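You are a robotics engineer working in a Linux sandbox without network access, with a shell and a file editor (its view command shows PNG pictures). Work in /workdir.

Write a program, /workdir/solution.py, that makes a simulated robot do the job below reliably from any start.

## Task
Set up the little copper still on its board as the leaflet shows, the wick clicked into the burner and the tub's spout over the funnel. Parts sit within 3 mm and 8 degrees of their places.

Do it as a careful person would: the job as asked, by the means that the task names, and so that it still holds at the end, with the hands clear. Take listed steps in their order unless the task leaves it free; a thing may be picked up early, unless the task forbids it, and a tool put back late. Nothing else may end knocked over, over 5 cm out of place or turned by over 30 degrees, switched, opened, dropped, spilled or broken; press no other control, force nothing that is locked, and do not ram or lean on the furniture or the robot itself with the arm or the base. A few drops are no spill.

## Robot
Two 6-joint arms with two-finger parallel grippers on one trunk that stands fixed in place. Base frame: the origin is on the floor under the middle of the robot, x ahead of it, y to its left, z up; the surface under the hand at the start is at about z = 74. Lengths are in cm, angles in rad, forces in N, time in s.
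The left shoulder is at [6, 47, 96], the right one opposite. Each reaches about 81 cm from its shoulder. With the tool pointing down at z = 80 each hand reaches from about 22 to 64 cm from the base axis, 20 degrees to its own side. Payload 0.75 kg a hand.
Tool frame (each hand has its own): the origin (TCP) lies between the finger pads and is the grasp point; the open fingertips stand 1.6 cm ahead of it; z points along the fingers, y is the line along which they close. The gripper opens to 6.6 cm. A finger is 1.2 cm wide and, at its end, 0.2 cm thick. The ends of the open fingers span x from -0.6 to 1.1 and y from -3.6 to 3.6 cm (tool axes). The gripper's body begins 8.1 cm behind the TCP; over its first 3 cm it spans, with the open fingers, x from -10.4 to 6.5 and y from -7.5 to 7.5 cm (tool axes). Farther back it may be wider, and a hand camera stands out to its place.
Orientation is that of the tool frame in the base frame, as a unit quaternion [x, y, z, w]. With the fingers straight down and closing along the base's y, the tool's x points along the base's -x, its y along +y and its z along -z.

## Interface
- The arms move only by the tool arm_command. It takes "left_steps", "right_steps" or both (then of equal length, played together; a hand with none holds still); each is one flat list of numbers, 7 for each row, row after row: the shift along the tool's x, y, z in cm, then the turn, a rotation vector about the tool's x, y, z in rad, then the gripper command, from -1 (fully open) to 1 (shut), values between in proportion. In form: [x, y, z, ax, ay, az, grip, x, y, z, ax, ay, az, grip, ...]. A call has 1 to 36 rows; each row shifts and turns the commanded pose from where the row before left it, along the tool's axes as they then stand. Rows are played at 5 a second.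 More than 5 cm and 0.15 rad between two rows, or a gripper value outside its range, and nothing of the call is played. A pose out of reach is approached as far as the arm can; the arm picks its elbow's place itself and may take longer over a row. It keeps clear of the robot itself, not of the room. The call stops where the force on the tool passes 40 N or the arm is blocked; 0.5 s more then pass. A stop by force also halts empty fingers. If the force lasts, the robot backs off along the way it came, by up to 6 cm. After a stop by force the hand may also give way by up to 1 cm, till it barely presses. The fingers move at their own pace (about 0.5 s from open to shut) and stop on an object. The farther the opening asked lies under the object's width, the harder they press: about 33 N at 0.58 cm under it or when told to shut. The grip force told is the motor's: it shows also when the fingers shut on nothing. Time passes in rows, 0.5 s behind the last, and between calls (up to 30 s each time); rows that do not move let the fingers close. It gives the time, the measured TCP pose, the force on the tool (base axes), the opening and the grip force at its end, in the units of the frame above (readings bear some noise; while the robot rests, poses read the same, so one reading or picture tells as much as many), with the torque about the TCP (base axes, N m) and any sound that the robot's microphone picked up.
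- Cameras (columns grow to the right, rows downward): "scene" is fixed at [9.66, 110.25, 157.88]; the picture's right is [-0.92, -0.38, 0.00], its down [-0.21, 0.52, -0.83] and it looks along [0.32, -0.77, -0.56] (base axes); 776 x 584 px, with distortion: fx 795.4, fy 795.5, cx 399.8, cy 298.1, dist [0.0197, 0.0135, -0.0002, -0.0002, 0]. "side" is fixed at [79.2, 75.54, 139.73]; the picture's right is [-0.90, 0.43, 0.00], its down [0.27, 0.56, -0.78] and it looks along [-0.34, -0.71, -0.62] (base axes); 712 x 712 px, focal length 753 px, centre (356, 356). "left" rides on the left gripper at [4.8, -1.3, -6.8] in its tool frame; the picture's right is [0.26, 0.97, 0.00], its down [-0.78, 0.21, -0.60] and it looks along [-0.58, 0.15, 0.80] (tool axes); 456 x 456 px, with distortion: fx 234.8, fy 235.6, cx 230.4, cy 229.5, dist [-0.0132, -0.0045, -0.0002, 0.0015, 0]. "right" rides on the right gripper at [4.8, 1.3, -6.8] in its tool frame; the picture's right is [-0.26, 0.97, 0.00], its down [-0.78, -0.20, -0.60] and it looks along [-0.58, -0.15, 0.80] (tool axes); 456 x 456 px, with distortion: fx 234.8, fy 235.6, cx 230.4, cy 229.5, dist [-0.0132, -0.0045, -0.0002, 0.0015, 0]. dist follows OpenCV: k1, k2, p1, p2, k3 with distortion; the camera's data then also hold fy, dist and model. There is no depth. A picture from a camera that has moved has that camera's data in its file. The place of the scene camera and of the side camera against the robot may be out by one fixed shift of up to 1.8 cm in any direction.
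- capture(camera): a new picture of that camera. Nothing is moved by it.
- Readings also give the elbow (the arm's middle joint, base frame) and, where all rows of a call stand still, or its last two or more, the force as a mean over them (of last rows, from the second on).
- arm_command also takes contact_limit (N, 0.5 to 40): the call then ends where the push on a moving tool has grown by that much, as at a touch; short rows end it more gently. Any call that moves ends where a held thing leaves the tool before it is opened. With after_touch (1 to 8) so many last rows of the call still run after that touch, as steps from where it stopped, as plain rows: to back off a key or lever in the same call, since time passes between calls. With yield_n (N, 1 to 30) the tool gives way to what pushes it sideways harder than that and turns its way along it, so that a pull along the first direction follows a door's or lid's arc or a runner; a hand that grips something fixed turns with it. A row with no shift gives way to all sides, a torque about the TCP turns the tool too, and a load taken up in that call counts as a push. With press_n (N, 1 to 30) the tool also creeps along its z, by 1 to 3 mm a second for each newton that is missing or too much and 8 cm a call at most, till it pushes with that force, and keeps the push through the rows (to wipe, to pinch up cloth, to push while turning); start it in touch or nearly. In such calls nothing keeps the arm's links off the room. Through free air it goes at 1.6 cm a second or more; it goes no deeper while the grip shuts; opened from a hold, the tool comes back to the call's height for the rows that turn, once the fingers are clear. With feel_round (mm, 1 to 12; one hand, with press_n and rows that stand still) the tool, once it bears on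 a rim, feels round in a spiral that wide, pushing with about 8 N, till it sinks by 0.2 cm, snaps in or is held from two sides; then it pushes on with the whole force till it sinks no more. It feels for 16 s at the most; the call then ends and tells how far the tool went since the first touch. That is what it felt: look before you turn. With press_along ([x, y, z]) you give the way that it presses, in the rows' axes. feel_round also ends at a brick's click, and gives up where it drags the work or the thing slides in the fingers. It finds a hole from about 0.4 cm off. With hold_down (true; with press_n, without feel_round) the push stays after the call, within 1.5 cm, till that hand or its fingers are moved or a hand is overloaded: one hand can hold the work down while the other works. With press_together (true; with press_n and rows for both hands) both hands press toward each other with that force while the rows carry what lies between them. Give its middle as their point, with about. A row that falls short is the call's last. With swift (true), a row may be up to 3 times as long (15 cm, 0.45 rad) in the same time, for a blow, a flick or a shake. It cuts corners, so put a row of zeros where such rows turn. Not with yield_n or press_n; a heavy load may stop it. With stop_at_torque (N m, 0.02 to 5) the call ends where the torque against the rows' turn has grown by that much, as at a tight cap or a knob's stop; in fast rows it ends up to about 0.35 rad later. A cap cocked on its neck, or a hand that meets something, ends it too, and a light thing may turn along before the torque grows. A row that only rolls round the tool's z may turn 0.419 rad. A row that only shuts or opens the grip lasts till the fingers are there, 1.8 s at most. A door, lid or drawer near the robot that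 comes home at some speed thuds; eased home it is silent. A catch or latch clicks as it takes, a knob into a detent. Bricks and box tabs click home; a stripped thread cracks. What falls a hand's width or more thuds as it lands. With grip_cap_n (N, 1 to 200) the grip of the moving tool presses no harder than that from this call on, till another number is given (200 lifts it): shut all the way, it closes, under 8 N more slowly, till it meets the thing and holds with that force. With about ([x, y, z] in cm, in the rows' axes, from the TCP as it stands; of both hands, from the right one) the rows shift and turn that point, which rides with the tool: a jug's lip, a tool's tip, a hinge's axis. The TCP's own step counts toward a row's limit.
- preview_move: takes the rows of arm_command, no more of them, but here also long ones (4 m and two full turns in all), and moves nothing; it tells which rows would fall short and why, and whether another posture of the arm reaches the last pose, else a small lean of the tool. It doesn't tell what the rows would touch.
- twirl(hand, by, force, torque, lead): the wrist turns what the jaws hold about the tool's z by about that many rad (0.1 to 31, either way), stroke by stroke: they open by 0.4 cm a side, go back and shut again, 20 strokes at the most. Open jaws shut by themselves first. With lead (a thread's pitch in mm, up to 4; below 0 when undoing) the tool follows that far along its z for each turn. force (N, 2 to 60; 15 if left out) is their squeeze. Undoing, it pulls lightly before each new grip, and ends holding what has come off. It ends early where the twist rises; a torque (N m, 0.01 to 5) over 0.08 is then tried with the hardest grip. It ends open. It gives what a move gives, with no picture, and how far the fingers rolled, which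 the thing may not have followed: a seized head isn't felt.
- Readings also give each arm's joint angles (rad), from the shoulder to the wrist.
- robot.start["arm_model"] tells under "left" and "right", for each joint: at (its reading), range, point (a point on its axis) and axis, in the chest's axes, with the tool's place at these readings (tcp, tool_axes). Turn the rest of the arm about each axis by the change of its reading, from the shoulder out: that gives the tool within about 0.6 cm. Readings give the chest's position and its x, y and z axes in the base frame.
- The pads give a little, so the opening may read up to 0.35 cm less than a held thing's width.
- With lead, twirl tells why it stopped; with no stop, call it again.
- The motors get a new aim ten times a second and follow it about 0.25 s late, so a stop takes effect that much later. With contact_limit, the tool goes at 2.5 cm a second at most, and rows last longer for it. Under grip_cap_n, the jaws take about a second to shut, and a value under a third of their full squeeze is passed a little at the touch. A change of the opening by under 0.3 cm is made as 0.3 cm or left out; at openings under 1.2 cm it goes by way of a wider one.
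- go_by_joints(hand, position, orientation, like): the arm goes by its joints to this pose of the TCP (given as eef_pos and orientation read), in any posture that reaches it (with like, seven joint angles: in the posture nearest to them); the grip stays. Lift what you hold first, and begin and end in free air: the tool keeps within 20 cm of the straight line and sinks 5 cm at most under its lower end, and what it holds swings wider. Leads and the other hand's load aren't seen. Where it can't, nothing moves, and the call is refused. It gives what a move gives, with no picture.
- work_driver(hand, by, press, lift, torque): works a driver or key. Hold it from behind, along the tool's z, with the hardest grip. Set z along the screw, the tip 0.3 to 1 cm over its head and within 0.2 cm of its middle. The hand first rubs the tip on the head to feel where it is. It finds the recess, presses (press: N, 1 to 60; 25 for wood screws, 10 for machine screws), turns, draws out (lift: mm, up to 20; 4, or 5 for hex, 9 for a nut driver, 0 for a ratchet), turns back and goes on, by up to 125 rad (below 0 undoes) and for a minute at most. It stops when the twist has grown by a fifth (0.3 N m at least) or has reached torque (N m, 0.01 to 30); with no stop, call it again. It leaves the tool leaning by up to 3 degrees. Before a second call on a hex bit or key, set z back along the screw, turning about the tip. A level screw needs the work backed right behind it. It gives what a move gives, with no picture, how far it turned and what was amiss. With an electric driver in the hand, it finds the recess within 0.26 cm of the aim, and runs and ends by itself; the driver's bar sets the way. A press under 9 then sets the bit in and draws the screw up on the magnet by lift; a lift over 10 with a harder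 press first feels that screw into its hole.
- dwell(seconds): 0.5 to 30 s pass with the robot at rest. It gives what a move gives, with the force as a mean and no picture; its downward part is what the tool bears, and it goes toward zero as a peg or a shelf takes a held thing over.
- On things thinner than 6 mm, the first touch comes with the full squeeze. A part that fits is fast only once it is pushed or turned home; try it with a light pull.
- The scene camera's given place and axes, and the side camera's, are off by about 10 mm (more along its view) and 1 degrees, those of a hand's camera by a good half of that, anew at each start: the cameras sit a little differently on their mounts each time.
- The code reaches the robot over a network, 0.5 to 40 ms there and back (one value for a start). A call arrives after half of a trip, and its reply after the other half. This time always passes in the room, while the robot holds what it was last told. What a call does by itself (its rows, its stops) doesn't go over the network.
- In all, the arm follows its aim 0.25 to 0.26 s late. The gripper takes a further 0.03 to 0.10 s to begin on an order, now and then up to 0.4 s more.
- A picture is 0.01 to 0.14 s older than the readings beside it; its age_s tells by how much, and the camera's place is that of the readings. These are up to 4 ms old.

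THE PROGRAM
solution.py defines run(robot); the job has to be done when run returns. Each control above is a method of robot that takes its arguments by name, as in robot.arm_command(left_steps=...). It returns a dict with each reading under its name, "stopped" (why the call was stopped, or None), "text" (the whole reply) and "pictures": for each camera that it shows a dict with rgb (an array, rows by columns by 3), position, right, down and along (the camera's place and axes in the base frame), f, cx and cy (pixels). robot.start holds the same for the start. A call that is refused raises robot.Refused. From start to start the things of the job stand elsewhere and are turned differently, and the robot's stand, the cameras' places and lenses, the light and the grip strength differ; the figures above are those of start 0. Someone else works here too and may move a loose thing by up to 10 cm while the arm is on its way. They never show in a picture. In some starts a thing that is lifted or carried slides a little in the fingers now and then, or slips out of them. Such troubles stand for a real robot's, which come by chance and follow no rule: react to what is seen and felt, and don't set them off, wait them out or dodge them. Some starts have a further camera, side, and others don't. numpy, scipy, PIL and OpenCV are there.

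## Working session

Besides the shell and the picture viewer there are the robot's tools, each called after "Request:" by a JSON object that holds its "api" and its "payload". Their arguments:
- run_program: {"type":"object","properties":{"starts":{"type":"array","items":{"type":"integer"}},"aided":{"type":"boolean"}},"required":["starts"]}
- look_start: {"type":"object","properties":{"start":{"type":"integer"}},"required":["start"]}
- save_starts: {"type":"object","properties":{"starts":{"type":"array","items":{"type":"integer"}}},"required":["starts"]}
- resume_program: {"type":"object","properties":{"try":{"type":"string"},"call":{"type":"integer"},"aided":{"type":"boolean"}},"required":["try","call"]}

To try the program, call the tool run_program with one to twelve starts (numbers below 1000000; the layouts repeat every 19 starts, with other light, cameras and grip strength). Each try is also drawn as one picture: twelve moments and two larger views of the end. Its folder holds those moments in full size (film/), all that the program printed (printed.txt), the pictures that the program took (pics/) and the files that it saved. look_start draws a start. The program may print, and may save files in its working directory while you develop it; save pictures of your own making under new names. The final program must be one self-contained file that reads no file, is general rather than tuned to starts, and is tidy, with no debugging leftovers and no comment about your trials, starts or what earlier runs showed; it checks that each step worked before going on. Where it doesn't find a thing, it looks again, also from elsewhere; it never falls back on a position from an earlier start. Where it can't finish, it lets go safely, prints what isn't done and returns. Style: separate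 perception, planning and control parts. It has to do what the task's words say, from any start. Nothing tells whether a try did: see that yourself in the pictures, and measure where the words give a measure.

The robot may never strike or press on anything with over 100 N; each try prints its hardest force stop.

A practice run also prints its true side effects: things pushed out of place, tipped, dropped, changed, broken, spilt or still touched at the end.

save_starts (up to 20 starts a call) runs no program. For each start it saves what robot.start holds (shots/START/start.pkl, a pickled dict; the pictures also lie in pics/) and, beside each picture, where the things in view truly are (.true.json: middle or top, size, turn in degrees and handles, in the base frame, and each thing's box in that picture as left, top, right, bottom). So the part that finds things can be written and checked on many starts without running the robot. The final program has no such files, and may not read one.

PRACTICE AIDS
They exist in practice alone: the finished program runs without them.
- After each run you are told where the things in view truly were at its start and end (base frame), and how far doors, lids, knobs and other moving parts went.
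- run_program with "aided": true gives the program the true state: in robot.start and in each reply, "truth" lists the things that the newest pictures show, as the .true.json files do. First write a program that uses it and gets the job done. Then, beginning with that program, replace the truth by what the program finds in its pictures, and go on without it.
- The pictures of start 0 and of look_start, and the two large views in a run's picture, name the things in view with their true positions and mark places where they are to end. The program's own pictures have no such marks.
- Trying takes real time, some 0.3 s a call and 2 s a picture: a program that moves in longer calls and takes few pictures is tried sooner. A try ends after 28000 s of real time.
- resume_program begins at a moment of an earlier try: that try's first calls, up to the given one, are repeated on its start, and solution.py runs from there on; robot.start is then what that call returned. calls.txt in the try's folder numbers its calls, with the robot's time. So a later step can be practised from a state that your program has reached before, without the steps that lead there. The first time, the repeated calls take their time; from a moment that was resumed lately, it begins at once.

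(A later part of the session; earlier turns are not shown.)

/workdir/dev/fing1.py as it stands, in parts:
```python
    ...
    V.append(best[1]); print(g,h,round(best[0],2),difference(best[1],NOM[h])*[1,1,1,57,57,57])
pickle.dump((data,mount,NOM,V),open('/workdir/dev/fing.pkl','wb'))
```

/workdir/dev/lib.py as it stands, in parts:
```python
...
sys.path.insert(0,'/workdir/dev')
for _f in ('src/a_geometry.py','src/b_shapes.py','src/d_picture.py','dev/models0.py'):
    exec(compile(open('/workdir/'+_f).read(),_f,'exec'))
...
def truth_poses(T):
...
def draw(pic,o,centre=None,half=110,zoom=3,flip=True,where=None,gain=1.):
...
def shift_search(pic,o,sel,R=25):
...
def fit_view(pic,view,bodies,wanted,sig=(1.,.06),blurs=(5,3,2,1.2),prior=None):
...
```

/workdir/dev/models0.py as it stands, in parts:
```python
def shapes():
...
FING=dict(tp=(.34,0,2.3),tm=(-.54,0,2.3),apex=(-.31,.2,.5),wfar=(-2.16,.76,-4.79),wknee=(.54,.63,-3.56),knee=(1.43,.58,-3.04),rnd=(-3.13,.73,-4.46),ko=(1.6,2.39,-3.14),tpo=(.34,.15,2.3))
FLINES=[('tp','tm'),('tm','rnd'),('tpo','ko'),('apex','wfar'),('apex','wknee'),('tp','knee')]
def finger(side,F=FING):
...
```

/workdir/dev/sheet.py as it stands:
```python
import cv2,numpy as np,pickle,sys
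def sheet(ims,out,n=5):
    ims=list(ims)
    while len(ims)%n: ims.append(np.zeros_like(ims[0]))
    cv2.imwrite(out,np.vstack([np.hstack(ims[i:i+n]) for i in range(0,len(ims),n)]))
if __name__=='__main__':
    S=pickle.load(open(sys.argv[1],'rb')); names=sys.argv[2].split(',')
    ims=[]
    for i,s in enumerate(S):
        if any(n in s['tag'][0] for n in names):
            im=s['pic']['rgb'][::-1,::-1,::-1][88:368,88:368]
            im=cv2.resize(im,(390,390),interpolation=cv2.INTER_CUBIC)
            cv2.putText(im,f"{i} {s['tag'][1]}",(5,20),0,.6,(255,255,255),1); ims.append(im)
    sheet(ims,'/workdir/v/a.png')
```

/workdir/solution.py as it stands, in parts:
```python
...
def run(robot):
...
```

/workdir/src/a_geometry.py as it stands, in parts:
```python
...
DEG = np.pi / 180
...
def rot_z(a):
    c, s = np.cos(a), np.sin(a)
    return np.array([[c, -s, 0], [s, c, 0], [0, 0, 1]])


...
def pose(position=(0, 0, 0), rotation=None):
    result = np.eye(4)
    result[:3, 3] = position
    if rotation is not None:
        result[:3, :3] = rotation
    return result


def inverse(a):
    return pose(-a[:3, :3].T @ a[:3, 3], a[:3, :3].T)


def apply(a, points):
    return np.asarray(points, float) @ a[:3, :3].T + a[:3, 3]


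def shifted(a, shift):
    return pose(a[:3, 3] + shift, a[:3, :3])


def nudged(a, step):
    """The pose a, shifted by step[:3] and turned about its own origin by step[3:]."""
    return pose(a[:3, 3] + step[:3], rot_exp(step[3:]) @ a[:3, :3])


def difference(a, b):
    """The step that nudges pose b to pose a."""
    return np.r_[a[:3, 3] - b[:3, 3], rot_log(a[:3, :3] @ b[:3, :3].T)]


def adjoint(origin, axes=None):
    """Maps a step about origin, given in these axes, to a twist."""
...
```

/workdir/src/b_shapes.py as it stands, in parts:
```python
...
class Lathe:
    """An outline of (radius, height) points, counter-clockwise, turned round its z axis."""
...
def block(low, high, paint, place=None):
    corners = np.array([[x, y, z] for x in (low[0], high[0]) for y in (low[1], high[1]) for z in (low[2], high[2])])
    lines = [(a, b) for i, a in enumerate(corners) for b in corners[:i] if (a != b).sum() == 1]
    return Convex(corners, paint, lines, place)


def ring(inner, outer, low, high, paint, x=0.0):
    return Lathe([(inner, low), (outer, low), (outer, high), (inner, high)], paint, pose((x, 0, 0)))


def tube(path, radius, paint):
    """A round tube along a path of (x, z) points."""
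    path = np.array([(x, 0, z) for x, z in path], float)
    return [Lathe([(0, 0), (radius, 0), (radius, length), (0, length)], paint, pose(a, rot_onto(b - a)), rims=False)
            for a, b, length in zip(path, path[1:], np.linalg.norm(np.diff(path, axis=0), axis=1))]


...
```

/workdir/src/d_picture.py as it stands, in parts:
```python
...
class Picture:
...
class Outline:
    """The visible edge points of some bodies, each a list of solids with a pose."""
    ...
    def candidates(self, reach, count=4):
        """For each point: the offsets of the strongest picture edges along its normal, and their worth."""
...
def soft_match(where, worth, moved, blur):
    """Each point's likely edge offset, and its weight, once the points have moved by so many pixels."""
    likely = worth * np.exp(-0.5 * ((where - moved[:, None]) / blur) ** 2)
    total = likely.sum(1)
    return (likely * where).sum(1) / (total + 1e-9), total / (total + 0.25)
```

```bash
cd /workdir/dev; cat > fing2.py <<'E'
from lib import *
data,mount,NOM,V=pickle.load(open('fing.pkl','rb'))
sh=np.array([.35,0,-.7]); F={k:np.array(v,float)+sh for k,v in FING.items()}; F0={k:v.copy() for k,v in F.items()}
V=[shifted(v,sh) for v in V]; keys=list(F); nF=3*len(keys)
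def bodies(w,F): return {'a':(finger(1,F),pose((0,w/2,0))),'b':(finger(-1,F),pose((0,-w/2,0)))}
for bl in (4,3,3,2,2,2,1.5,1.5,1,1,1,1):
    N=nF+6*len(V); H=np.zeros((N,N)); b=np.zeros(N); R=[[] for _ in FLINES]
    for g,pic,w in data:
        o=Outline(pic,V[g],bodies(w,F),['a','b']); wh,wo=o.candidates(round(2.5*bl+1)); m,wt=soft_match(wh,wo,np.zeros(len(wh)),bl)
        s=np.where(o.body==0,1,-1); M=np.c_[np.ones(len(s)),s,np.ones(len(s))]; P=o.points*M-[0,w/2,0]
        J=np.zeros((len(s),N)); J[:,nF+6*g:nF+6*g+6]=-o.by_twist@adjoint(V[g][:3,3])
        for li,(a,c) in enumerate(FLINES):
            t=(P-F[a])@(F[c]-F[a])/((F[c]-F[a])**2).sum(); on=np.linalg.norm(F[a]+t[:,None]*(F[c]-F[a])-P,axis=1)<1e-4
            for k,ww in ((a,1-t),(c,t)): J[on,3*keys.index(k):3*keys.index(k)+3]+=(o.by_twist[:,:3]*M*ww[:,None])[on]
            R[li]+=list(zip(m[on],wt[on]))
        H+=J.T@(J*wt[:,None])*.3; b+=J.T@(wt*m)*.3
    for i,k in enumerate(keys):
        W=np.ones(3)/.15**2
        if k in('tp','tm'): W[2]=1e5; W[1]=1e5
        if k=='tp': W[0]=1e5
        H[range(3*i,3*i+3),range(3*i,3*i+3)]+=W; b[3*i:3*i+3]-=W*(F[k]-F0[k])
    for g,(h,_) in enumerate(mount):
        W=np.array([4.]*3+[.008**-2]*3); ix=range(nF+6*g,nF+6*g+6); H[ix,ix]+=W; b[ix]-=W*difference(V[g],NOM[h])
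    d=np.linalg.solve(H,b)
    for i,k in enumerate(keys): F[k]=F[k]+d[3*i:3*i+3]
    V=[nudged(v,d[nF+6*g:nF+6*g+6]) for g,v in enumerate(V)]
for l,r in zip(FLINES,R): r=np.array(r); print(l,len(r),r[:,1].mean().round(2),np.sqrt((r[:,0]**2*r[:,1]).sum()/r[:,1].sum()).round(2))
print({k:tuple(v.round(2).tolist()) for k,v in F.items()})
D=np.array([difference(v,NOM[h])*[1,1,1,57.3,57.3,57.3] for v,(h,_) in zip(V,mount)]); print(D.mean(0),D.std(0),np.abs(D).max(0)); print(D[20:22])
pickle.dump((F,V,NOM),open('fing2.pkl','wb'))
sheet([draw(pic,Outline(pic,V[g],bodies(w,F),['a','b']),half=228,zoom=1,gain=1.7) for g,pic,w in [data[i] for i in (3,13,23,25,42,44,49,52)]],'/workdir/v/a.png',4)
E
time python3 fing2.py
```

```text
('tp', 'tm') 665 0.74 0.33
('tm', 'rnd') 5002 0.75 0.34
('tpo', 'ko') 3722 0.74 0.42
('apex', 'wfar') 3595 0.42 0.42
('apex', 'wknee') 2790 0.56 0.39
('tp', 'knee') 3848 0.5 0.47
{'tp': (0.69, 0.0, 1.6), 'tm': (-0.31, -0.0, 1.6), 'apex': (0.05, 0.19, -0.17), 'wfar': (-1.76, 0.65, -5.51), 'wknee': (0.91, 0.55, -4.26), 'knee': (1.74, 0.54, -3.75), 'rnd': (-2.66, 0.64, -5.21), 'ko': (1.75, 2.58, -3.79), 'tpo': (0.7, 0.14, 1.6)}
[-0.08  0.04 -0.14  0.02 -0.02  0.16] [0.43 0.38 0.55 0.26 0.28 0.5 ] [0.94 0.81 1.47 0.56 0.59 1.7 ]
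[[-0.58  0.17  0.31  0.43  0.31 -0.15]
 [-0.64  0.14  0.3  -0.02 -0.3   0.18]]
real	0m4.944s
user	0m9.316s
sys	0m0.291s
```

View /workdir/v/a.png

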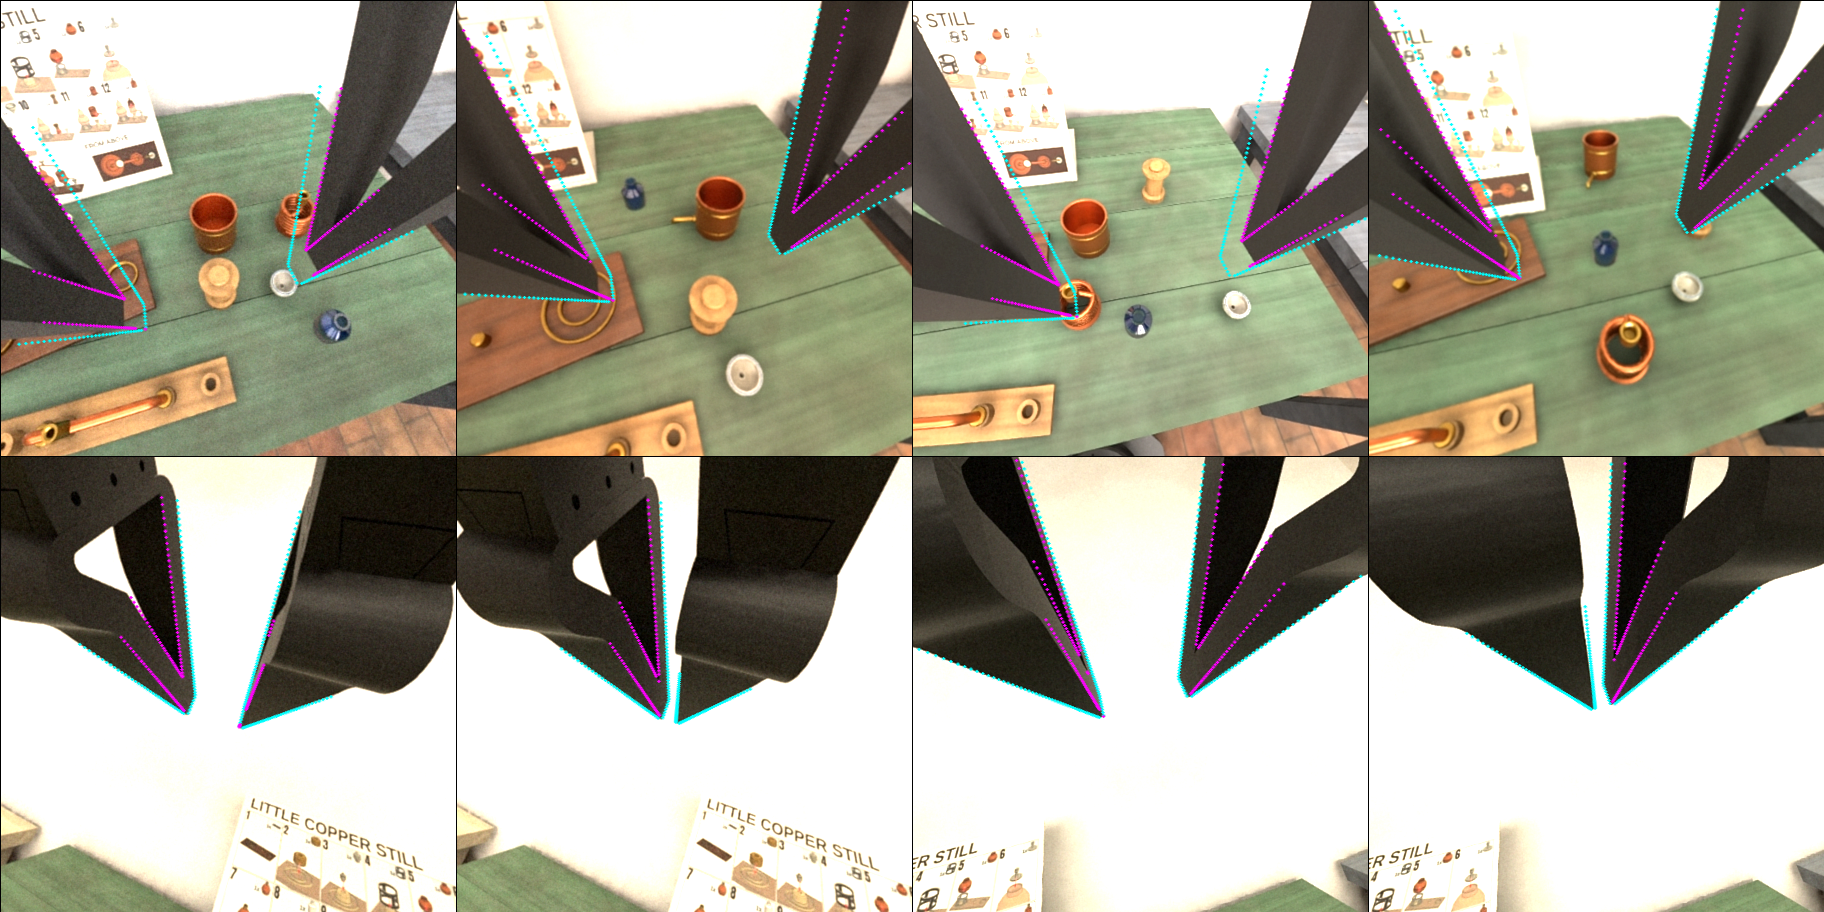

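```bash
cd /workdir/dev; python3 - <<'E'
import re
s=open('models0.py').read()
s=re.sub(r"FING=dict\(.*\)\n","FING={'tp': (0.69, 0.0, 1.6), 'tm': (-0.31, -0.0, 1.6), 'apex': (0.05, 0.19, -0.17), 'wfar': (-1.76, 0.65, -5.51), 'wknee': (0.91, 0.55, -4.26), 'knee': (1.74, 0.54, -3.75), 'rnd': (-2.66, 0.64, -5.21), 'ko': (1.75, 2.58, -3.79), 'tpo': (0.7, 0.14, 1.6)}\n",s)
open('models0.py','w').write(s)
E
cat > ba1.py <<'E'
from lib import *
F,V,NOM=pickle.load(open('fing2.pkl','rb')); MT={'left':V[20],'right':V[21]}
S=pickle.load(open('/workdir/runs/005_start10/shots.pkl','rb')); SH=shapes(); FG=[finger(1),finger(-1)]
import json
T=truth_poses(json.load(open('/workdir/shots/10/pics/000_scene.true.json'))['things']); T.pop('leaflet',None)
out=[]
for i,s in enumerate(S):
    T={**T,**truth_poses(s['truth'])}; T.pop('leaflet',None)
    pic=Picture(s['cam'],s['pic']); M=MT[s['cam']]; view=pic.told@inverse(NOM[s['cam']])@M
    def bodies(view):
        hand=view@inverse(M); B={n:(SH[n],T[n]) for n in T}
        B['fa']=(FG[0],hand@pose((0,3.295,0))); B['fb']=(FG[1],hand@pose((0,-3.295,0))); return B
    wanted=[n for n in T if np.linalg.norm(T[n][:3,3]-view[:3,3])<60]; best=None; v0=view
    for roll in (-2,0,2):
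        view=nudged(v0,np.r_[0,0,0,v0[:3,2]*roll*DEG])
        o=Outline(pic,view,bodies(view),wanted); d=shift_search(pic,o,o.contour)
        view=nudged(view,np.r_[0,0,0,view[:3,:3]@np.array([d[1],-d[0],0])/pic.focal[0]*.9])
        view,sc=fit_view(pic,view,bodies(view),wanted,blurs=(6,4,2.5,1.5),prior=v0)
        if best is None or sc>best[0]: best=sc,view
    out.append(dict(view=best[1],T=dict(T),score=best[0]))
    if i%4==0: print(i,s['tag'],round(best[0],2),T['board'][:2,3],difference(best[1],v0)*[1,1,1,57.3,57.3,57.3])
pickle.dump(out,open('ba1.pkl','wb'))
E
time python3 ba1.py
```

```text
0 ('still board', -30, np.float64(15.0)) 0.7 [48.6  8. ] [-0.01  0.1   0.6   0.58 -0.1  -0.15]
4 ('still board', -30, np.float64(15.0)) 0.65 [54.5 13.2] [ 0.16  0.32  0.34 -0.05 -0.37 -0.43]
8 ('spirit burner', -30, np.float64(14.0)) 0.65 [54.5 13.2] [-0.25  0.27  0.7  -1.85 -0.56 -0.41]
12 ('spirit burner', 42, np.float64(23.0)) 0.58 [54.5 13.2] [0.01 0.04 0.03 0.86 0.01 0.49]
16 ('iron trivet', 25, np.float64(18.0)) 0.6 [54.5 13.2] [-0.08  0.17  0.32  0.03  0.32 -0.06]
20 ('copper boiler', 20, np.float64(20.0)) 0.58 [54.5 13.2] [-0.25 -0.05  0.35  0.28 -0.8  -0.07]
24 ('mash sieve', 0, np.float64(15.0)) 0.72 [54.5 13.2] [-0.19  0.02  0.61 -0.73  0.41 -0.22]
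28 ('copper helmet', -30, np.float64(16.0)) 0.65 [54.5 13.2] [ 0.07  0.15  0.49 -0.52  0.18 -0.69]
32 ('copper helmet', 42, np.float64(15.0)) 0.6 [54.5 13.2] [ 0.14  0.08  0.05 -0.49 -1.39 -0.6 ]
36 ('swan neck pipe', 25, np.float64(13.0)) 0.62 [54.5 13.2] [ 0.46  0.07  0.23  0.66  0.61 -0.35]
40 ('dial thermometer', 20, np.float64(16.0)) 0.62 [54.5 13.2] [ 0.27  0.06  0.04 -0.15  0.28 -0.25]
44 ('wick plug', 0, np.float64(14.0)) 0.62 [54.5 13.2] [-0.33  0.29 -0.31  0.18 -1.18 -0.59]
48 ('pipe holder', 0, np.float64(17.0)) 0.66 [54.5 13.2] [ 0.    0.51  0.28  0.3   0.19 -0.48]
52 ('still board', -30, np.float64(15.0)) 0.64 [54.5 13.2] [-0.7  -0.09  0.21  3.5  -1.57 -1.1 ]
56 ('oak pillar', -30, np.float64(17.0)) 0.7 [54.5 13.2] [-0.45  0.43 -0.08  0.48 -1.67 -2.44]
60 ('oak pillar', 42, np.float64(15.0)) 0.58 [54.5 13.2] [-0.75 -0.6   0.23 -2.02  0.59 -2.73]
64 ('cooling tub', 25, np.float64(17.0)) 0.66 [54.5 13.2] [-0.24 -0.05  0.4   0.68 -1.32 -2.64]
68 ('swan neck pipe', -30, np.float64(16.0)) 0.65 [54.5 13.2] [-0.74  0.28  0.1   2.25 -1.38 -2.13]
72 ('swan neck pipe', 42, np.float64(15.0)) 0.35 [54.5 13.2] [-0.25 -0.64 -0.63 -2.18  1.04  0.95]
76 ('swan neck pipe', 25, np.float64(16.0)) 0.61 [54.5 13.2] [-0.09 -0.02 -0.15  1.14 -0.01 -3.56]
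80 ('blue flask', 20, np.float64(15.0)) 0.64 [54.5 13.2] [-0.3  -0.01  0.09  0.45 -1.29 -3.  ]
84 ('small funnel', 0, np.float64(15.0)) 0.67 [54.5 13.2] [-0.69  0.27  0.03  2.08 -2.19 -2.31]
88 ('pipe holder', -30, np.float64(16.0)) 0.66 [54.5 13.2] [ 0.39  0.01  0.59  0.77  0.43 -3.4 ]
92 ('pipe holder', 42, np.float64(18.0)) 0.36 [54.5 13.2] [-0.1  -0.19 -0.16  3.24  2.14 -0.5 ]
real	1m40.887s
user	1m37.351s
sys	0m1.888s
```

```bash
cd /workdir/dev; cat > parts.txt <<'E'
board=[block((-15,F(-6.5),0),(15,F(6.5),1.4),'walnut'),ring(4.55,4.95,1.4,1.9,'brass',-8.0),ring(2.45,2.85,1.4,1.9,'brass',-8.0),ring(2.15,2.5,1.4,1.90,'brass',11.5),Lathe([(0,1.4),(0.8,1.4),(0.8,2.85),(0.65,3.0),(0,3.0)],'brass',pose((4.0,0,0)))]
burner=[Lathe([(0,0),(F(2.3),0),(F(2.3),2.2),(1.9,F(2.6)),(0.72,F(2.6)),(0.62,2.5),(0.62,1.6),(0,1.6)],'brass')]
trivet=[ring(4.0,F(4.4),0,0.8,'iron'),ring(3.9,4.40,5.2,F(6.2),'iron')]+[block((4.05,-0.7,0.8),(4.35,0.7,5.2),'iron',pose((0,0,0),rot_z(a*np.pi/2+np.pi/4))) for a in range(4)]
boiler=[Lathe([(0,0),(3.7,0),(3.7,0.7),(4.4,0.8),(5.3,2.6),(5.35,4.40),(4.3,6.4),(2.65,7.3),(2.65,F(8.8)),(2.35,F(8.8)),(2.3,8.7),(2.3,7.0),(1.8,7.0),(1.8,1),(0,1)],'copper')]
sieve=[Lathe([(0,0),(F(2.2),0),(F(2.2),0.2),(0.3,0.2),(0.3,2.0),(0.75,2.0),(0.75,3.05),(0.6,F(3.2)),(0,F(3.2))],'steel')]
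helmet=[Lathe([(0,0),(2.15,0),(2.15,0.8),(2.6,1.2),(F(2.9),2.60),(2.1,4.4),(1.0,5.2),(0,5.2)],'copper'),Lathe([(0.6,5.2),(0.95,5.2),(0.95,F(6.6)),(0.7,F(6.6)),(0.6,6.5)],'brass')]
pillar=[Lathe([(0,0),(2.3,0),(2.3,1.1),(1.55,1.6),(1.5,6.6),(F(2.6),7.3),(F(2.6),7.9),(1.3,7.9),(1.3,8.4),(1.2,F(8.5)),(0,F(8.5))],'oak')]
tub=[Lathe([(0,0),(3.55,0),(3.55,F(7.8)),(3.3,F(7.8)),(3.3,1.0),(0,1.0)],'copper')]+tube([(3.5,1.8),(7.2,1.4),(7.5,1.1),(7.5,0.6)],0.3,'brass')
coil=[Lathe([(0,0),(F(3.2),0),(F(3.2),0.4),(0,0.4)],'copper'),Lathe([(2.1,0.4),(2.8,0.4),(2.8,5.7),(2.1,5.7)],'copper',rims=False),Lathe([(0,6.6),(0.95,6.6),(0.95,F(8.4)),(0.7,F(8.4)),(0.6,8.3),(0.6,7),(0,7)],'brass')]
flask=[Lathe([(0,0),(2,0),(2,3.5),(1.0,4.5),(1.0,F(5.6)),(0.72,F(5.6)),(0.72,4.5),(0,4.5)],'glass')]
funnel=[Lathe([(0,0),(0.6,0),(0.6,0.9),(1.05,0.9),(1.05,1.2),(F(1.9),2.1),(F(1.9),F(3.1)),(1.55,F(3.1)),(1.55,2.2),(0,1)],'steel')]
wick=[Lathe([(0,0),(0.6,0),(0.6,0.8),(1,0.8),(1,1.8),(0.35,1.8),(0.35,F(2.6)),(0,F(2.6))],'steel')]
thermometer=[Lathe([(0,0),(0.3,0),(0.3,2.2),(F(1.9),2.2),(F(1.9),3.25),(1.78,F(3.4)),(0,F(3.4))],'steel')]
pipe=tube([(-6,4.45),(-6,6.0),(-5.75,6.6),(-5.1,6.85),(5.0,5.00),(5.7,4.6),(6,3.8),(6,1.35)],0.52,'copper')+[Lathe([(0,6.60),(0.65,6.60),(0.65,F(9.1)),(0.45,F(9.1)),(0.38,9.0),(0.38,7.4),(0,7.4)],'brass',pose((-2.4,0,0))),Lathe([(0,3),(0.5,3),(0.5,4.1),(0.95,4.1),(0.95,4.45),(0,4.45)],'brass',pose((-6,0,0))),Lathe([(0,0),(0.5,0),(0.5,1.0),(0.95,1.0),(0.95,1.35),(0,1.35)],'brass',pose((6,0,0)))]
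holder=[block((F(-17.35),F(-2.6),0),(F(17.35),F(2.6),0.7),'oak'),ring(0.6,1.15,0.7,5.1,'oak',-3.0),ring(0.6,1.15,0.7,2.0,'oak',9.0),ring(0.4,1.1,0.7,2.60,'oak',-9.00),ring(0.65,1.2,0.7,1.8,'oak',-15.0),ring(0.650,1.20,0.7,1.80,'oak',15.00)]
E
cat > partlib.py <<'E'
from lib import *
import re
NUM=re.compile(r'(?<!F\()(?<!F\(-)(?<![\d.])\d+\.\d+')
class Par:
    def __init__(s,path='/workdir/dev/parts.txt'):
        s.src=dict(l.strip().split('=',1) for l in open(path) if l.strip())
        s.keys=[(n,k) for n in s.src for k in dict.fromkeys(NUM.findall(s.src[n]))]
        s.x0=np.array([float(k) for n,k in s.keys]); s.x=s.x0.copy(); s.ix={k:i for i,k in enumerate(s.keys)}
    def text(s,n,x=None,fmt='%.5f'):
        x=s.x if x is None else x
        return NUM.sub(lambda m:fmt%x[s.ix[n,m.group()]],s.src[n])
    def build(s,n,x=None): return eval(s.text(n,x),{**globals(),'F':lambda v:v})
    def shapes(s): return {n:s.build(n) for n in s.src}
def remap(sol,new,P):
    L=apply(inverse(sol.place),P)
    if isinstance(sol,Convex):
        a,b,c,d=sol.corners.min(0),sol.corners.max(0),new.corners.min(0),new.corners.max(0)
        return apply(new.place,c+(L-a)/(b-a)*(d-c))
    r=np.hypot(L[:,0],L[:,1]); Q=np.c_[r,L[:,2]]
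    t=np.clip(((Q[:,None]-sol.start)*sol.run).sum(-1)/(sol.run**2).sum(1),0,1)
    k=np.linalg.norm(sol.start+t[...,None]*sol.run-Q[:,None],axis=-1).argmin(1); t=t[np.arange(len(k)),k]
    N=new.start[k]+t[:,None]*new.run[k]
    return apply(new.place,np.c_[L[:,:2]*(N[:,0]/r)[:,None],N[:,1]])
def differs(a,b): return np.abs(a.place-b.place).max()>1e-9 or np.abs(a.corners-b.corners if isinstance(a,Convex) else a.outline-b.outline).max()>1e-9
E
cat > ba2.py <<'E'
from partlib import *
F,V,NOM=pickle.load(open('fing2.pkl','rb')); MT={'left':V[20],'right':V[21]}
S=pickle.load(open('/workdir/runs/005_start10/shots.pkl','rb')); FG=[finger(1),finger(-1)]
first=not os.path.exists('ba2.pkl')
B1=pickle.load(open('ba1.pkl','rb')); use=[i for i,b in enumerate(B1) if b['score']>.5 and i>=4]
T0=B1[-1]['T']; T=dict(T0); views={i:B1[i]['view'] for i in use}
if not first: T,views,_=pickle.load(open('ba2.pkl','rb'))
pics={i:Picture(S[i]['cam'],S[i]['pic']) for i in use}; par=Par(); names=list(T); nP=len(par.x)
for bl in eval(sys.argv[1]):
    SH=par.shapes(); N=nP+6*len(names)+6*len(use); H=np.zeros((N,N)); b=np.zeros(N)
    PERT={}
    for k,(n,_) in enumerate(par.keys):
        x=par.x.copy(); x[k]+=.002; new=par.build(n,x)
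        for j,(a,c) in enumerate(zip(SH[n],new)):
            if differs(a,c): PERT.setdefault((n,j),[]).append((k,c))
    stat={n:[] for n in names}
    for u,i in enumerate(use):
        view=views[i]; hand=view@inverse(MT[S[i]['cam']]); B={n:(SH[n],T[n]) for n in T}
        B['fa']=(FG[0],hand@pose((0,3.295,0))); B['fb']=(FG[1],hand@pose((0,-3.295,0)))
        wanted=[n for n in T if np.linalg.norm(T[n][:3,3]-view[:3,3])<45]
        o=Outline(pics[i],view,B,wanted,step=3); wh,wo=o.candidates(round(2.5*bl+1)); m,w=soft_match(wh,wo,np.zeros(len(wh)),bl)
        J=np.zeros((len(m),N)); c=nP+6*len(names)+6*u; J[:,c:c+6]=-o.by_twist@adjoint(view[:3,3])
        dist=np.linalg.norm(o.points-view[:3,3],axis=1)
        for bi,n in enumerate(wanted):
            on=o.body==bi; c=nP+6*names.index(n); J[on,c:c+6]=o.by_twist[on]@adjoint(T[n][:3,3]); stat[n]+=list(zip(m[on&(dist<22)],w[on&(dist<22)]))
            for j in np.unique(o.solid[on]):
                k2=on&(o.solid==j); P=apply(inverse(T[n]),o.points[k2])
                for k,new in PERT.get((n,j),[]): J[k2,k]=((remap(SH[n][j],new,P)-P)@T[n][:3,:3].T/.002*o.by_twist[k2,:3]).sum(1)
        w=w*.3*np.where(dist>25,.4,1); nz=np.flatnonzero(np.abs(J).sum(0)); J=J[:,nz]
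        H[np.ix_(nz,nz)]+=J.T@(J*w[:,None]); b[nz]+=J.T@(w*m)
    def prior(ix,sig,e): ix=list(ix); H[ix,ix]+=1/np.array(sig)**2; b[ix]-=e/np.array(sig)**2
    prior(range(nP),[.1]*nP,par.x-par.x0)
    for k,n in enumerate(names):
        sig=[.03,.03,.001,1e-4,1e-4,.006]
        if n=='wick': sig=[.05,.05,.01,.02,.02,.02]
        if n in('pipe','thermometer'): sig=[.03,.03,.03,1e-3,1e-3,.006]
        prior(range(nP+6*k,nP+6*k+6),sig,difference(T[n],T0[n]))
    for u,i in enumerate(use): c=nP+6*len(names)+6*u; prior(range(c,c+6),[1]*3+[.05]*3,np.zeros(6))
    d=np.linalg.solve(H,b); par.x+=d[:nP]
    for k,n in enumerate(names): T[n]=nudged(T[n],d[nP+6*k:nP+6*k+6])
    for u,i in enumerate(use): c=nP+6*len(names)+6*u; views[i]=nudged(views[i],d[c:c+6])
for n in names:
    r=np.array(stat[n]); print('#',n,r[:,1].mean().round(2),np.sqrt((r[:,0]**2*r[:,1]).sum()/r[:,1].sum()).round(2),difference(T[n],T0[n])*[1,1,1,57,57,57])
open('parts_fit.txt','w').write(''.join(n+'='+par.text(n,fmt='%.2f')+'\n' for n in par.src))
pickle.dump((T,views,par.shapes()),open('ba2.pkl','wb'))
E
cat > show2.py <<'E'
from partlib import *
F,V,NOM=pickle.load(open('fing2.pkl','rb')); MT={'left':V[20],'right':V[21]}
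S=pickle.load(open('/workdir/runs/005_start10/shots.pkl','rb')); FG=[finger(1),finger(-1)]
T,views,SH=pickle.load(open('ba2.pkl','rb')); ims=[]
for a in sys.argv[1:]:
    i,n,*rest=a.split(':'); i=int(i); view=views[i]; pic=Picture(S[i]['cam'],S[i]['pic'])
    hand=view@inverse(MT[S[i]['cam']]); B={n:(SH[n],T[n]) for n in T}
    B['fa']=(FG[0],hand@pose((0,3.295,0))); B['fb']=(FG[1],hand@pose((0,-3.295,0)))
    o=Outline(pic,view,B,[n],step=3.5); lo,hi=o.pixels.min(0),o.pixels.max(0); half=(hi-lo).max()/2+6; c=(lo+hi)/2
    if rest: half=float(rest[0]); c=pic.size/2
    im=cv2.resize(draw(pic,o,c,half,240/half,gain=1.2),(480,480)); cv2.putText(im,a,(4,16),0,.5,(255,255,255)); ims.append(im)
sheet(ims,'/workdir/v/a.png',4)
E
rm -f ba2.pkl; time python3 ba2.py "(4,3,3,2,2,1.5,1.2,1,1)"; python3 show2.py 11:burner 17:trivet 21:boiler 22:boiler 26:sieve 32:helmet 60:pillar 65:tub 67:coil 82:flask 86:funnel 87:funnel
```

```text
# board 0.66 0.64 [ 0.03 -0.01  0.    0.    0.    0.16]
# burner 0.7 0.43 [-0.03  0.06 -0.   -0.   -0.    0.  ]
# trivet 0.66 0.47 [ 0.03 -0.01 -0.    0.    0.   -0.51]
# boiler 0.67 0.56 [ 0.06  0.06 -0.   -0.   -0.    0.  ]
# sieve 0.73 0.4 [-0.04  0.06  0.   -0.   -0.   -0.  ]
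# helmet 0.71 0.6 [-0.01  0.1   0.   -0.    0.    0.  ]
# pillar 0.67 0.51 [-0.03 -0.09 -0.   -0.   -0.   -0.  ]
# tub 0.69 0.6 [-0.06 -0.08 -0.   -0.   -0.   -0.3 ]
# coil 0.71 0.64 [ 0.11 -0.06  0.   -0.   -0.    0.  ]
# pipe 0.74 0.46 [-0.06  0.02 -0.04 -0.06 -0.03  0.4 ]
# thermometer 0.7 0.56 [-0.02  0.02 -0.04 -0.01  0.01  0.  ]
# flask 0.66 0.52 [ 0.03 -0.06  0.    0.   -0.    0.  ]
# funnel 0.69 0.48 [ 0.02 -0.02 -0.    0.    0.    0.  ]
# wick 0.62 0.7 [ 0.01  0.06 -0.01  0.84 -0.9   1.15]
# holder 0.72 0.42 [-0.02 -0.01  0.   -0.    0.    0.46]
real	0m26.254s
user	0m49.033s
sys	0m0.421s
```

View /workdir/v/a.png

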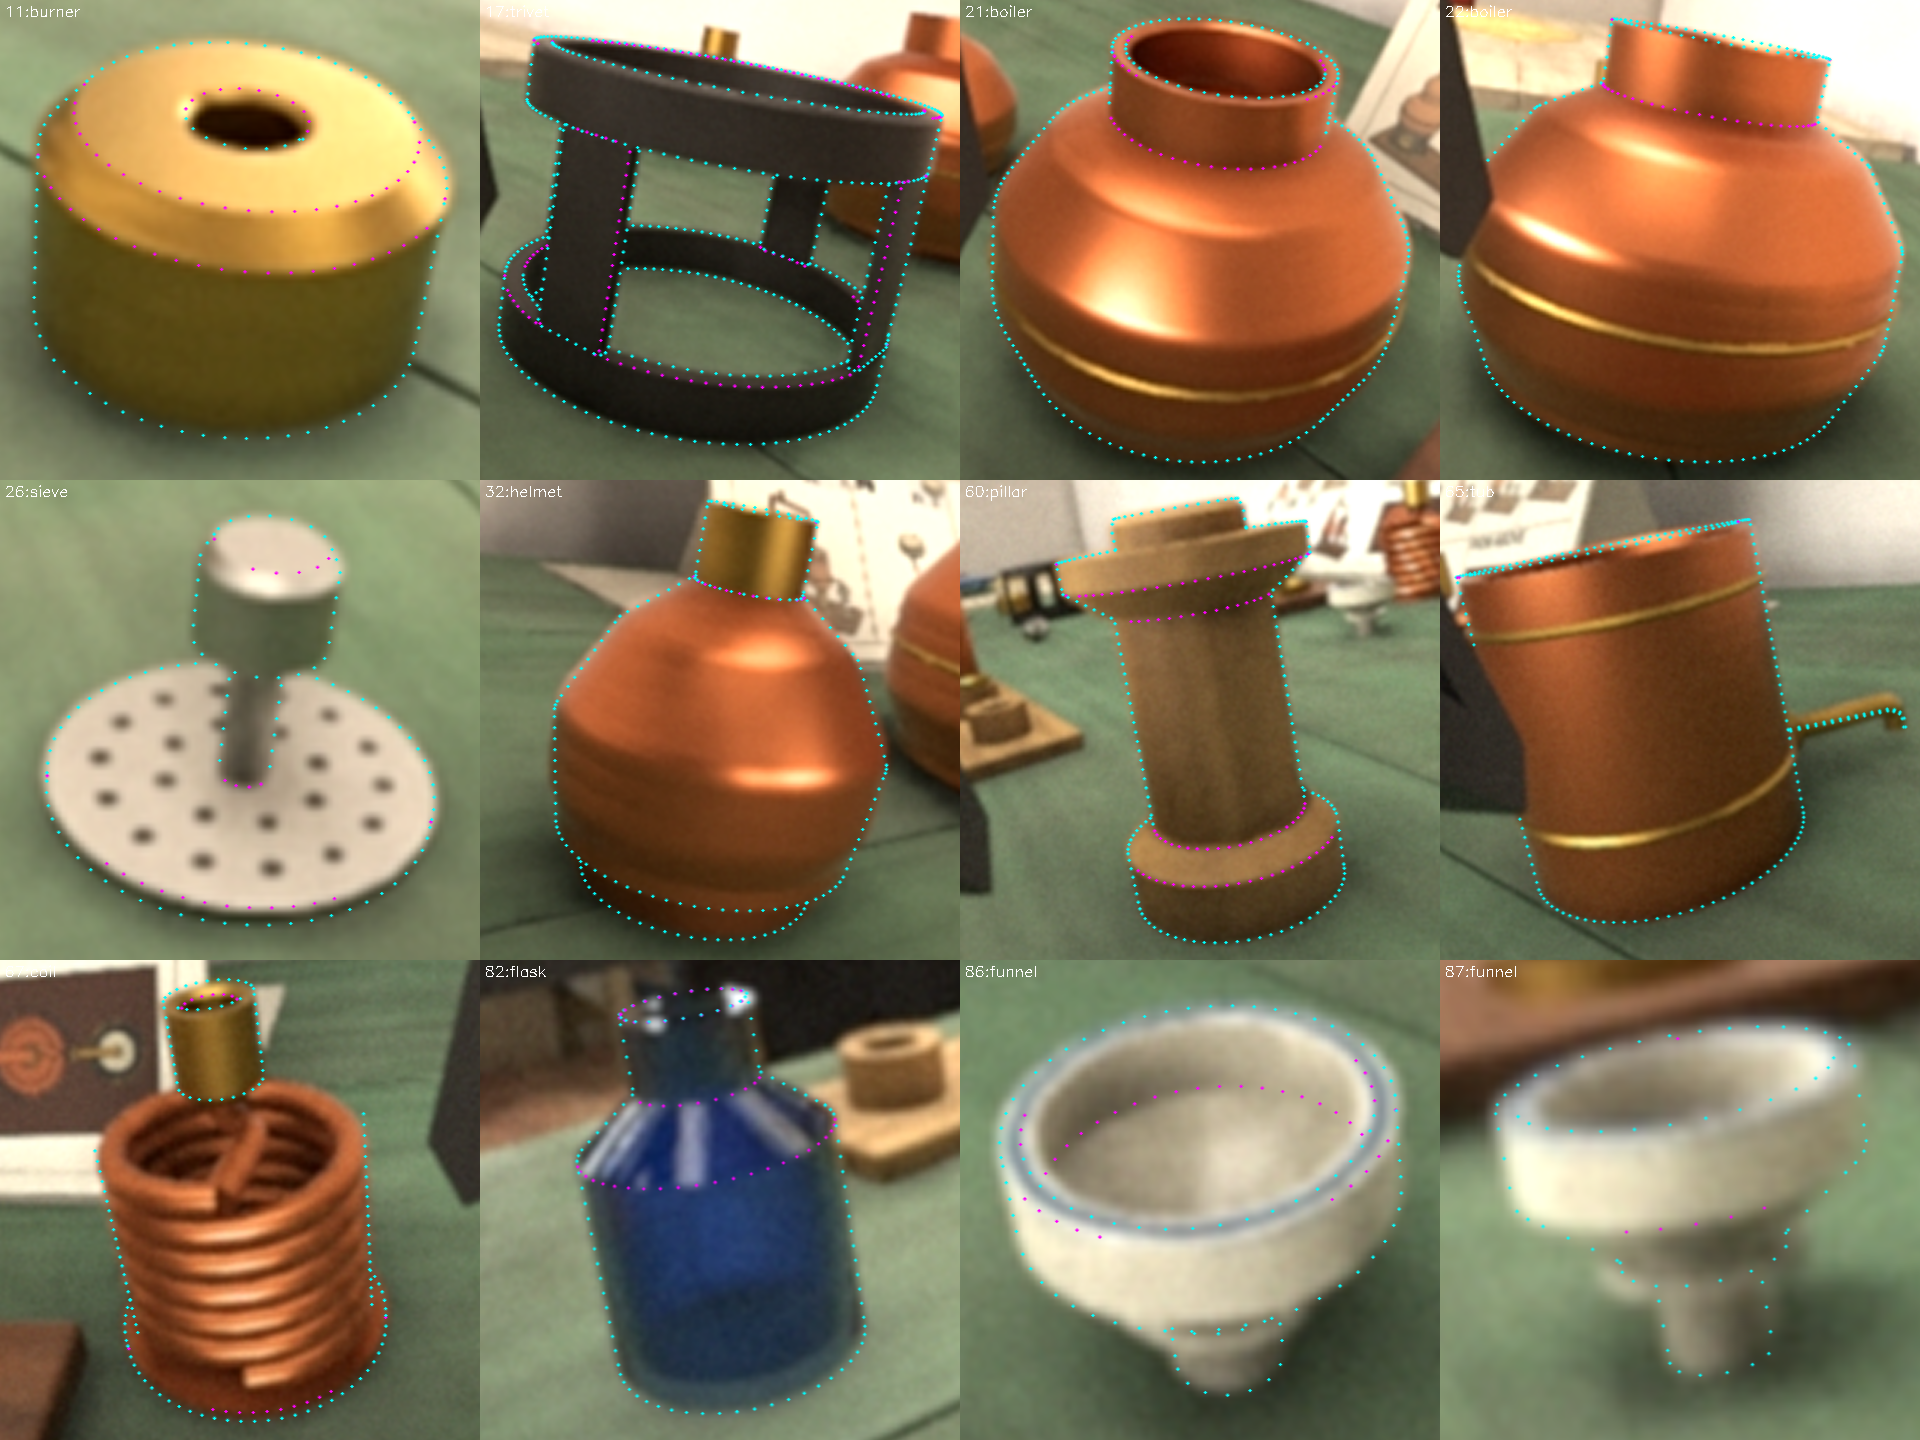

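```bash
cd /workdir/dev; cat parts_fit.txt; python3 show2.py 5:board 54:board 45:wick 43:wick 37:pipe 75:pipe 70:pipe 41:thermometer 61:tub 64:tub 18:boiler 47:holder
```

```text
board=[block((-15,F(-6.5),0),(15,F(6.5),1.19),'walnut'),ring(4.54,4.78,1.19,1.80,'brass',-8.03),ring(2.43,2.68,1.19,1.80,'brass',-8.03),ring(2.18,2.29,1.19,1.83,'brass',11.55),Lathe([(0,1.19),(0.77,1.19),(0.77,2.68),(0.60,2.89),(0,2.89)],'brass',pose((4.00,0,0)))]
burner=[Lathe([(0,0),(F(2.3),0),(F(2.3),2.14),(1.92,F(2.6)),(0.69,F(2.6)),(0.65,2.48),(0.65,1.53),(0,1.53)],'brass')]
trivet=[ring(4.02,F(4.4),0,1.15,'iron'),ring(4.02,4.38,4.99,F(6.2),'iron')]+[block((4.08,-0.78,1.15),(4.33,0.78,4.99),'iron',pose((0,0,0),rot_z(a*np.pi/2+np.pi/4))) for a in range(4)]
boiler=[Lathe([(0,0),(3.67,0),(3.67,0.70),(4.66,0.54),(5.39,2.48),(5.30,4.68),(4.15,6.41),(2.63,7.28),(2.63,F(8.8)),(2.33,F(8.8)),(2.36,8.70),(2.36,6.81),(1.93,6.81),(1.93,1),(0,1)],'copper')]
sieve=[Lathe([(0,0),(F(2.2),0),(F(2.2),0.23),(0.29,0.23),(0.29,2.02),(0.73,2.02),(0.73,2.96),(0.61,F(3.2)),(0,F(3.2))],'steel')]
helmet=[Lathe([(0,0),(2.08,0),(2.08,0.80),(2.62,0.86),(F(2.9),2.79),(2.08,4.41),(0.95,5.32),(0,5.32)],'copper'),Lathe([(0.62,5.32),(0.92,5.32),(0.92,F(6.6)),(0.66,F(6.6)),(0.62,6.47)],'brass')]
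pillar=[Lathe([(0,0),(2.41,0),(2.41,1.26),(1.74,1.71),(1.68,6.51),(F(2.6),7.21),(F(2.6),7.82),(1.37,7.82),(1.37,8.32),(1.30,F(8.5)),(0,F(8.5))],'oak')]
tub=[Lathe([(0,0),(3.57,0),(3.57,F(7.8)),(3.29,F(7.8)),(3.29,1.01),(0,1.01)],'copper')]+tube([(3.50,1.81),(7.22,1.41),(7.59,1.15),(7.59,0.60)],0.03,'brass')
coil=[Lathe([(0,0),(F(3.2),0),(F(3.2),0.27),(0,0.27)],'copper'),Lathe([(2.10,0.27),(2.89,0.27),(2.89,5.70),(2.10,5.70)],'copper',rims=False),Lathe([(0,6.52),(0.91,6.52),(0.91,F(8.4)),(0.78,F(8.4)),(0.56,8.20),(0.56,7),(0,7)],'brass')]
flask=[Lathe([(0,0),(2,0),(2,3.51),(0.97,4.34),(0.97,F(5.6)),(0.95,F(5.6)),(0.95,4.34),(0,4.34)],'glass')]
funnel=[Lathe([(0,0),(0.56,0),(0.56,1.14),(0.90,1.14),(0.90,1.30),(F(1.9),2.13),(F(1.9),F(3.1)),(1.70,F(3.1)),(1.70,2.21),(0,1)],'steel')]
wick=[Lathe([(0,0),(0.25,0),(0.25,0.82),(1,0.82),(1,1.73),(0.36,1.73),(0.36,F(2.6)),(0,F(2.6))],'steel')]
thermometer=[Lathe([(0,0),(0.30,0),(0.30,2.36),(F(1.9),2.36),(F(1.9),3.09),(1.78,F(3.4)),(0,F(3.4))],'steel')]
pipe=tube([(-6,4.45),(-6,6.05),(-5.88,6.66),(-5.10,6.96),(5.19,5.55),(5.94,4.73),(6,3.81),(6,1.51)],0.51,'copper')+[Lathe([(0,6.45),(0.69,6.45),(0.69,F(9.1)),(0.45,F(9.1)),(0.42,8.99),(0.42,7.40),(0,7.40)],'brass',pose((-2.39,0,0))),Lathe([(0,3),(0.50,3),(0.50,4.06),(0.93,4.06),(0.93,4.45),(0,4.45)],'brass',pose((-6,0,0))),Lathe([(0,0),(0.50,0),(0.50,1.16),(0.93,1.16),(0.93,1.51),(0,1.51)],'brass',pose((6,0,0)))]
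holder=[block((F(-17.35),F(-2.6),0),(F(17.35),F(2.6),0.68),'oak'),ring(0.60,1.19,0.68,5.06,'oak',-2.93),ring(0.60,1.19,0.68,2.09,'oak',9.08),ring(0.40,1.19,0.68,2.88,'oak',-8.96),ring(0.67,1.20,0.68,2.09,'oak',-14.79),ring(0.67,1.19,0.68,2.09,'oak',14.78)]
```

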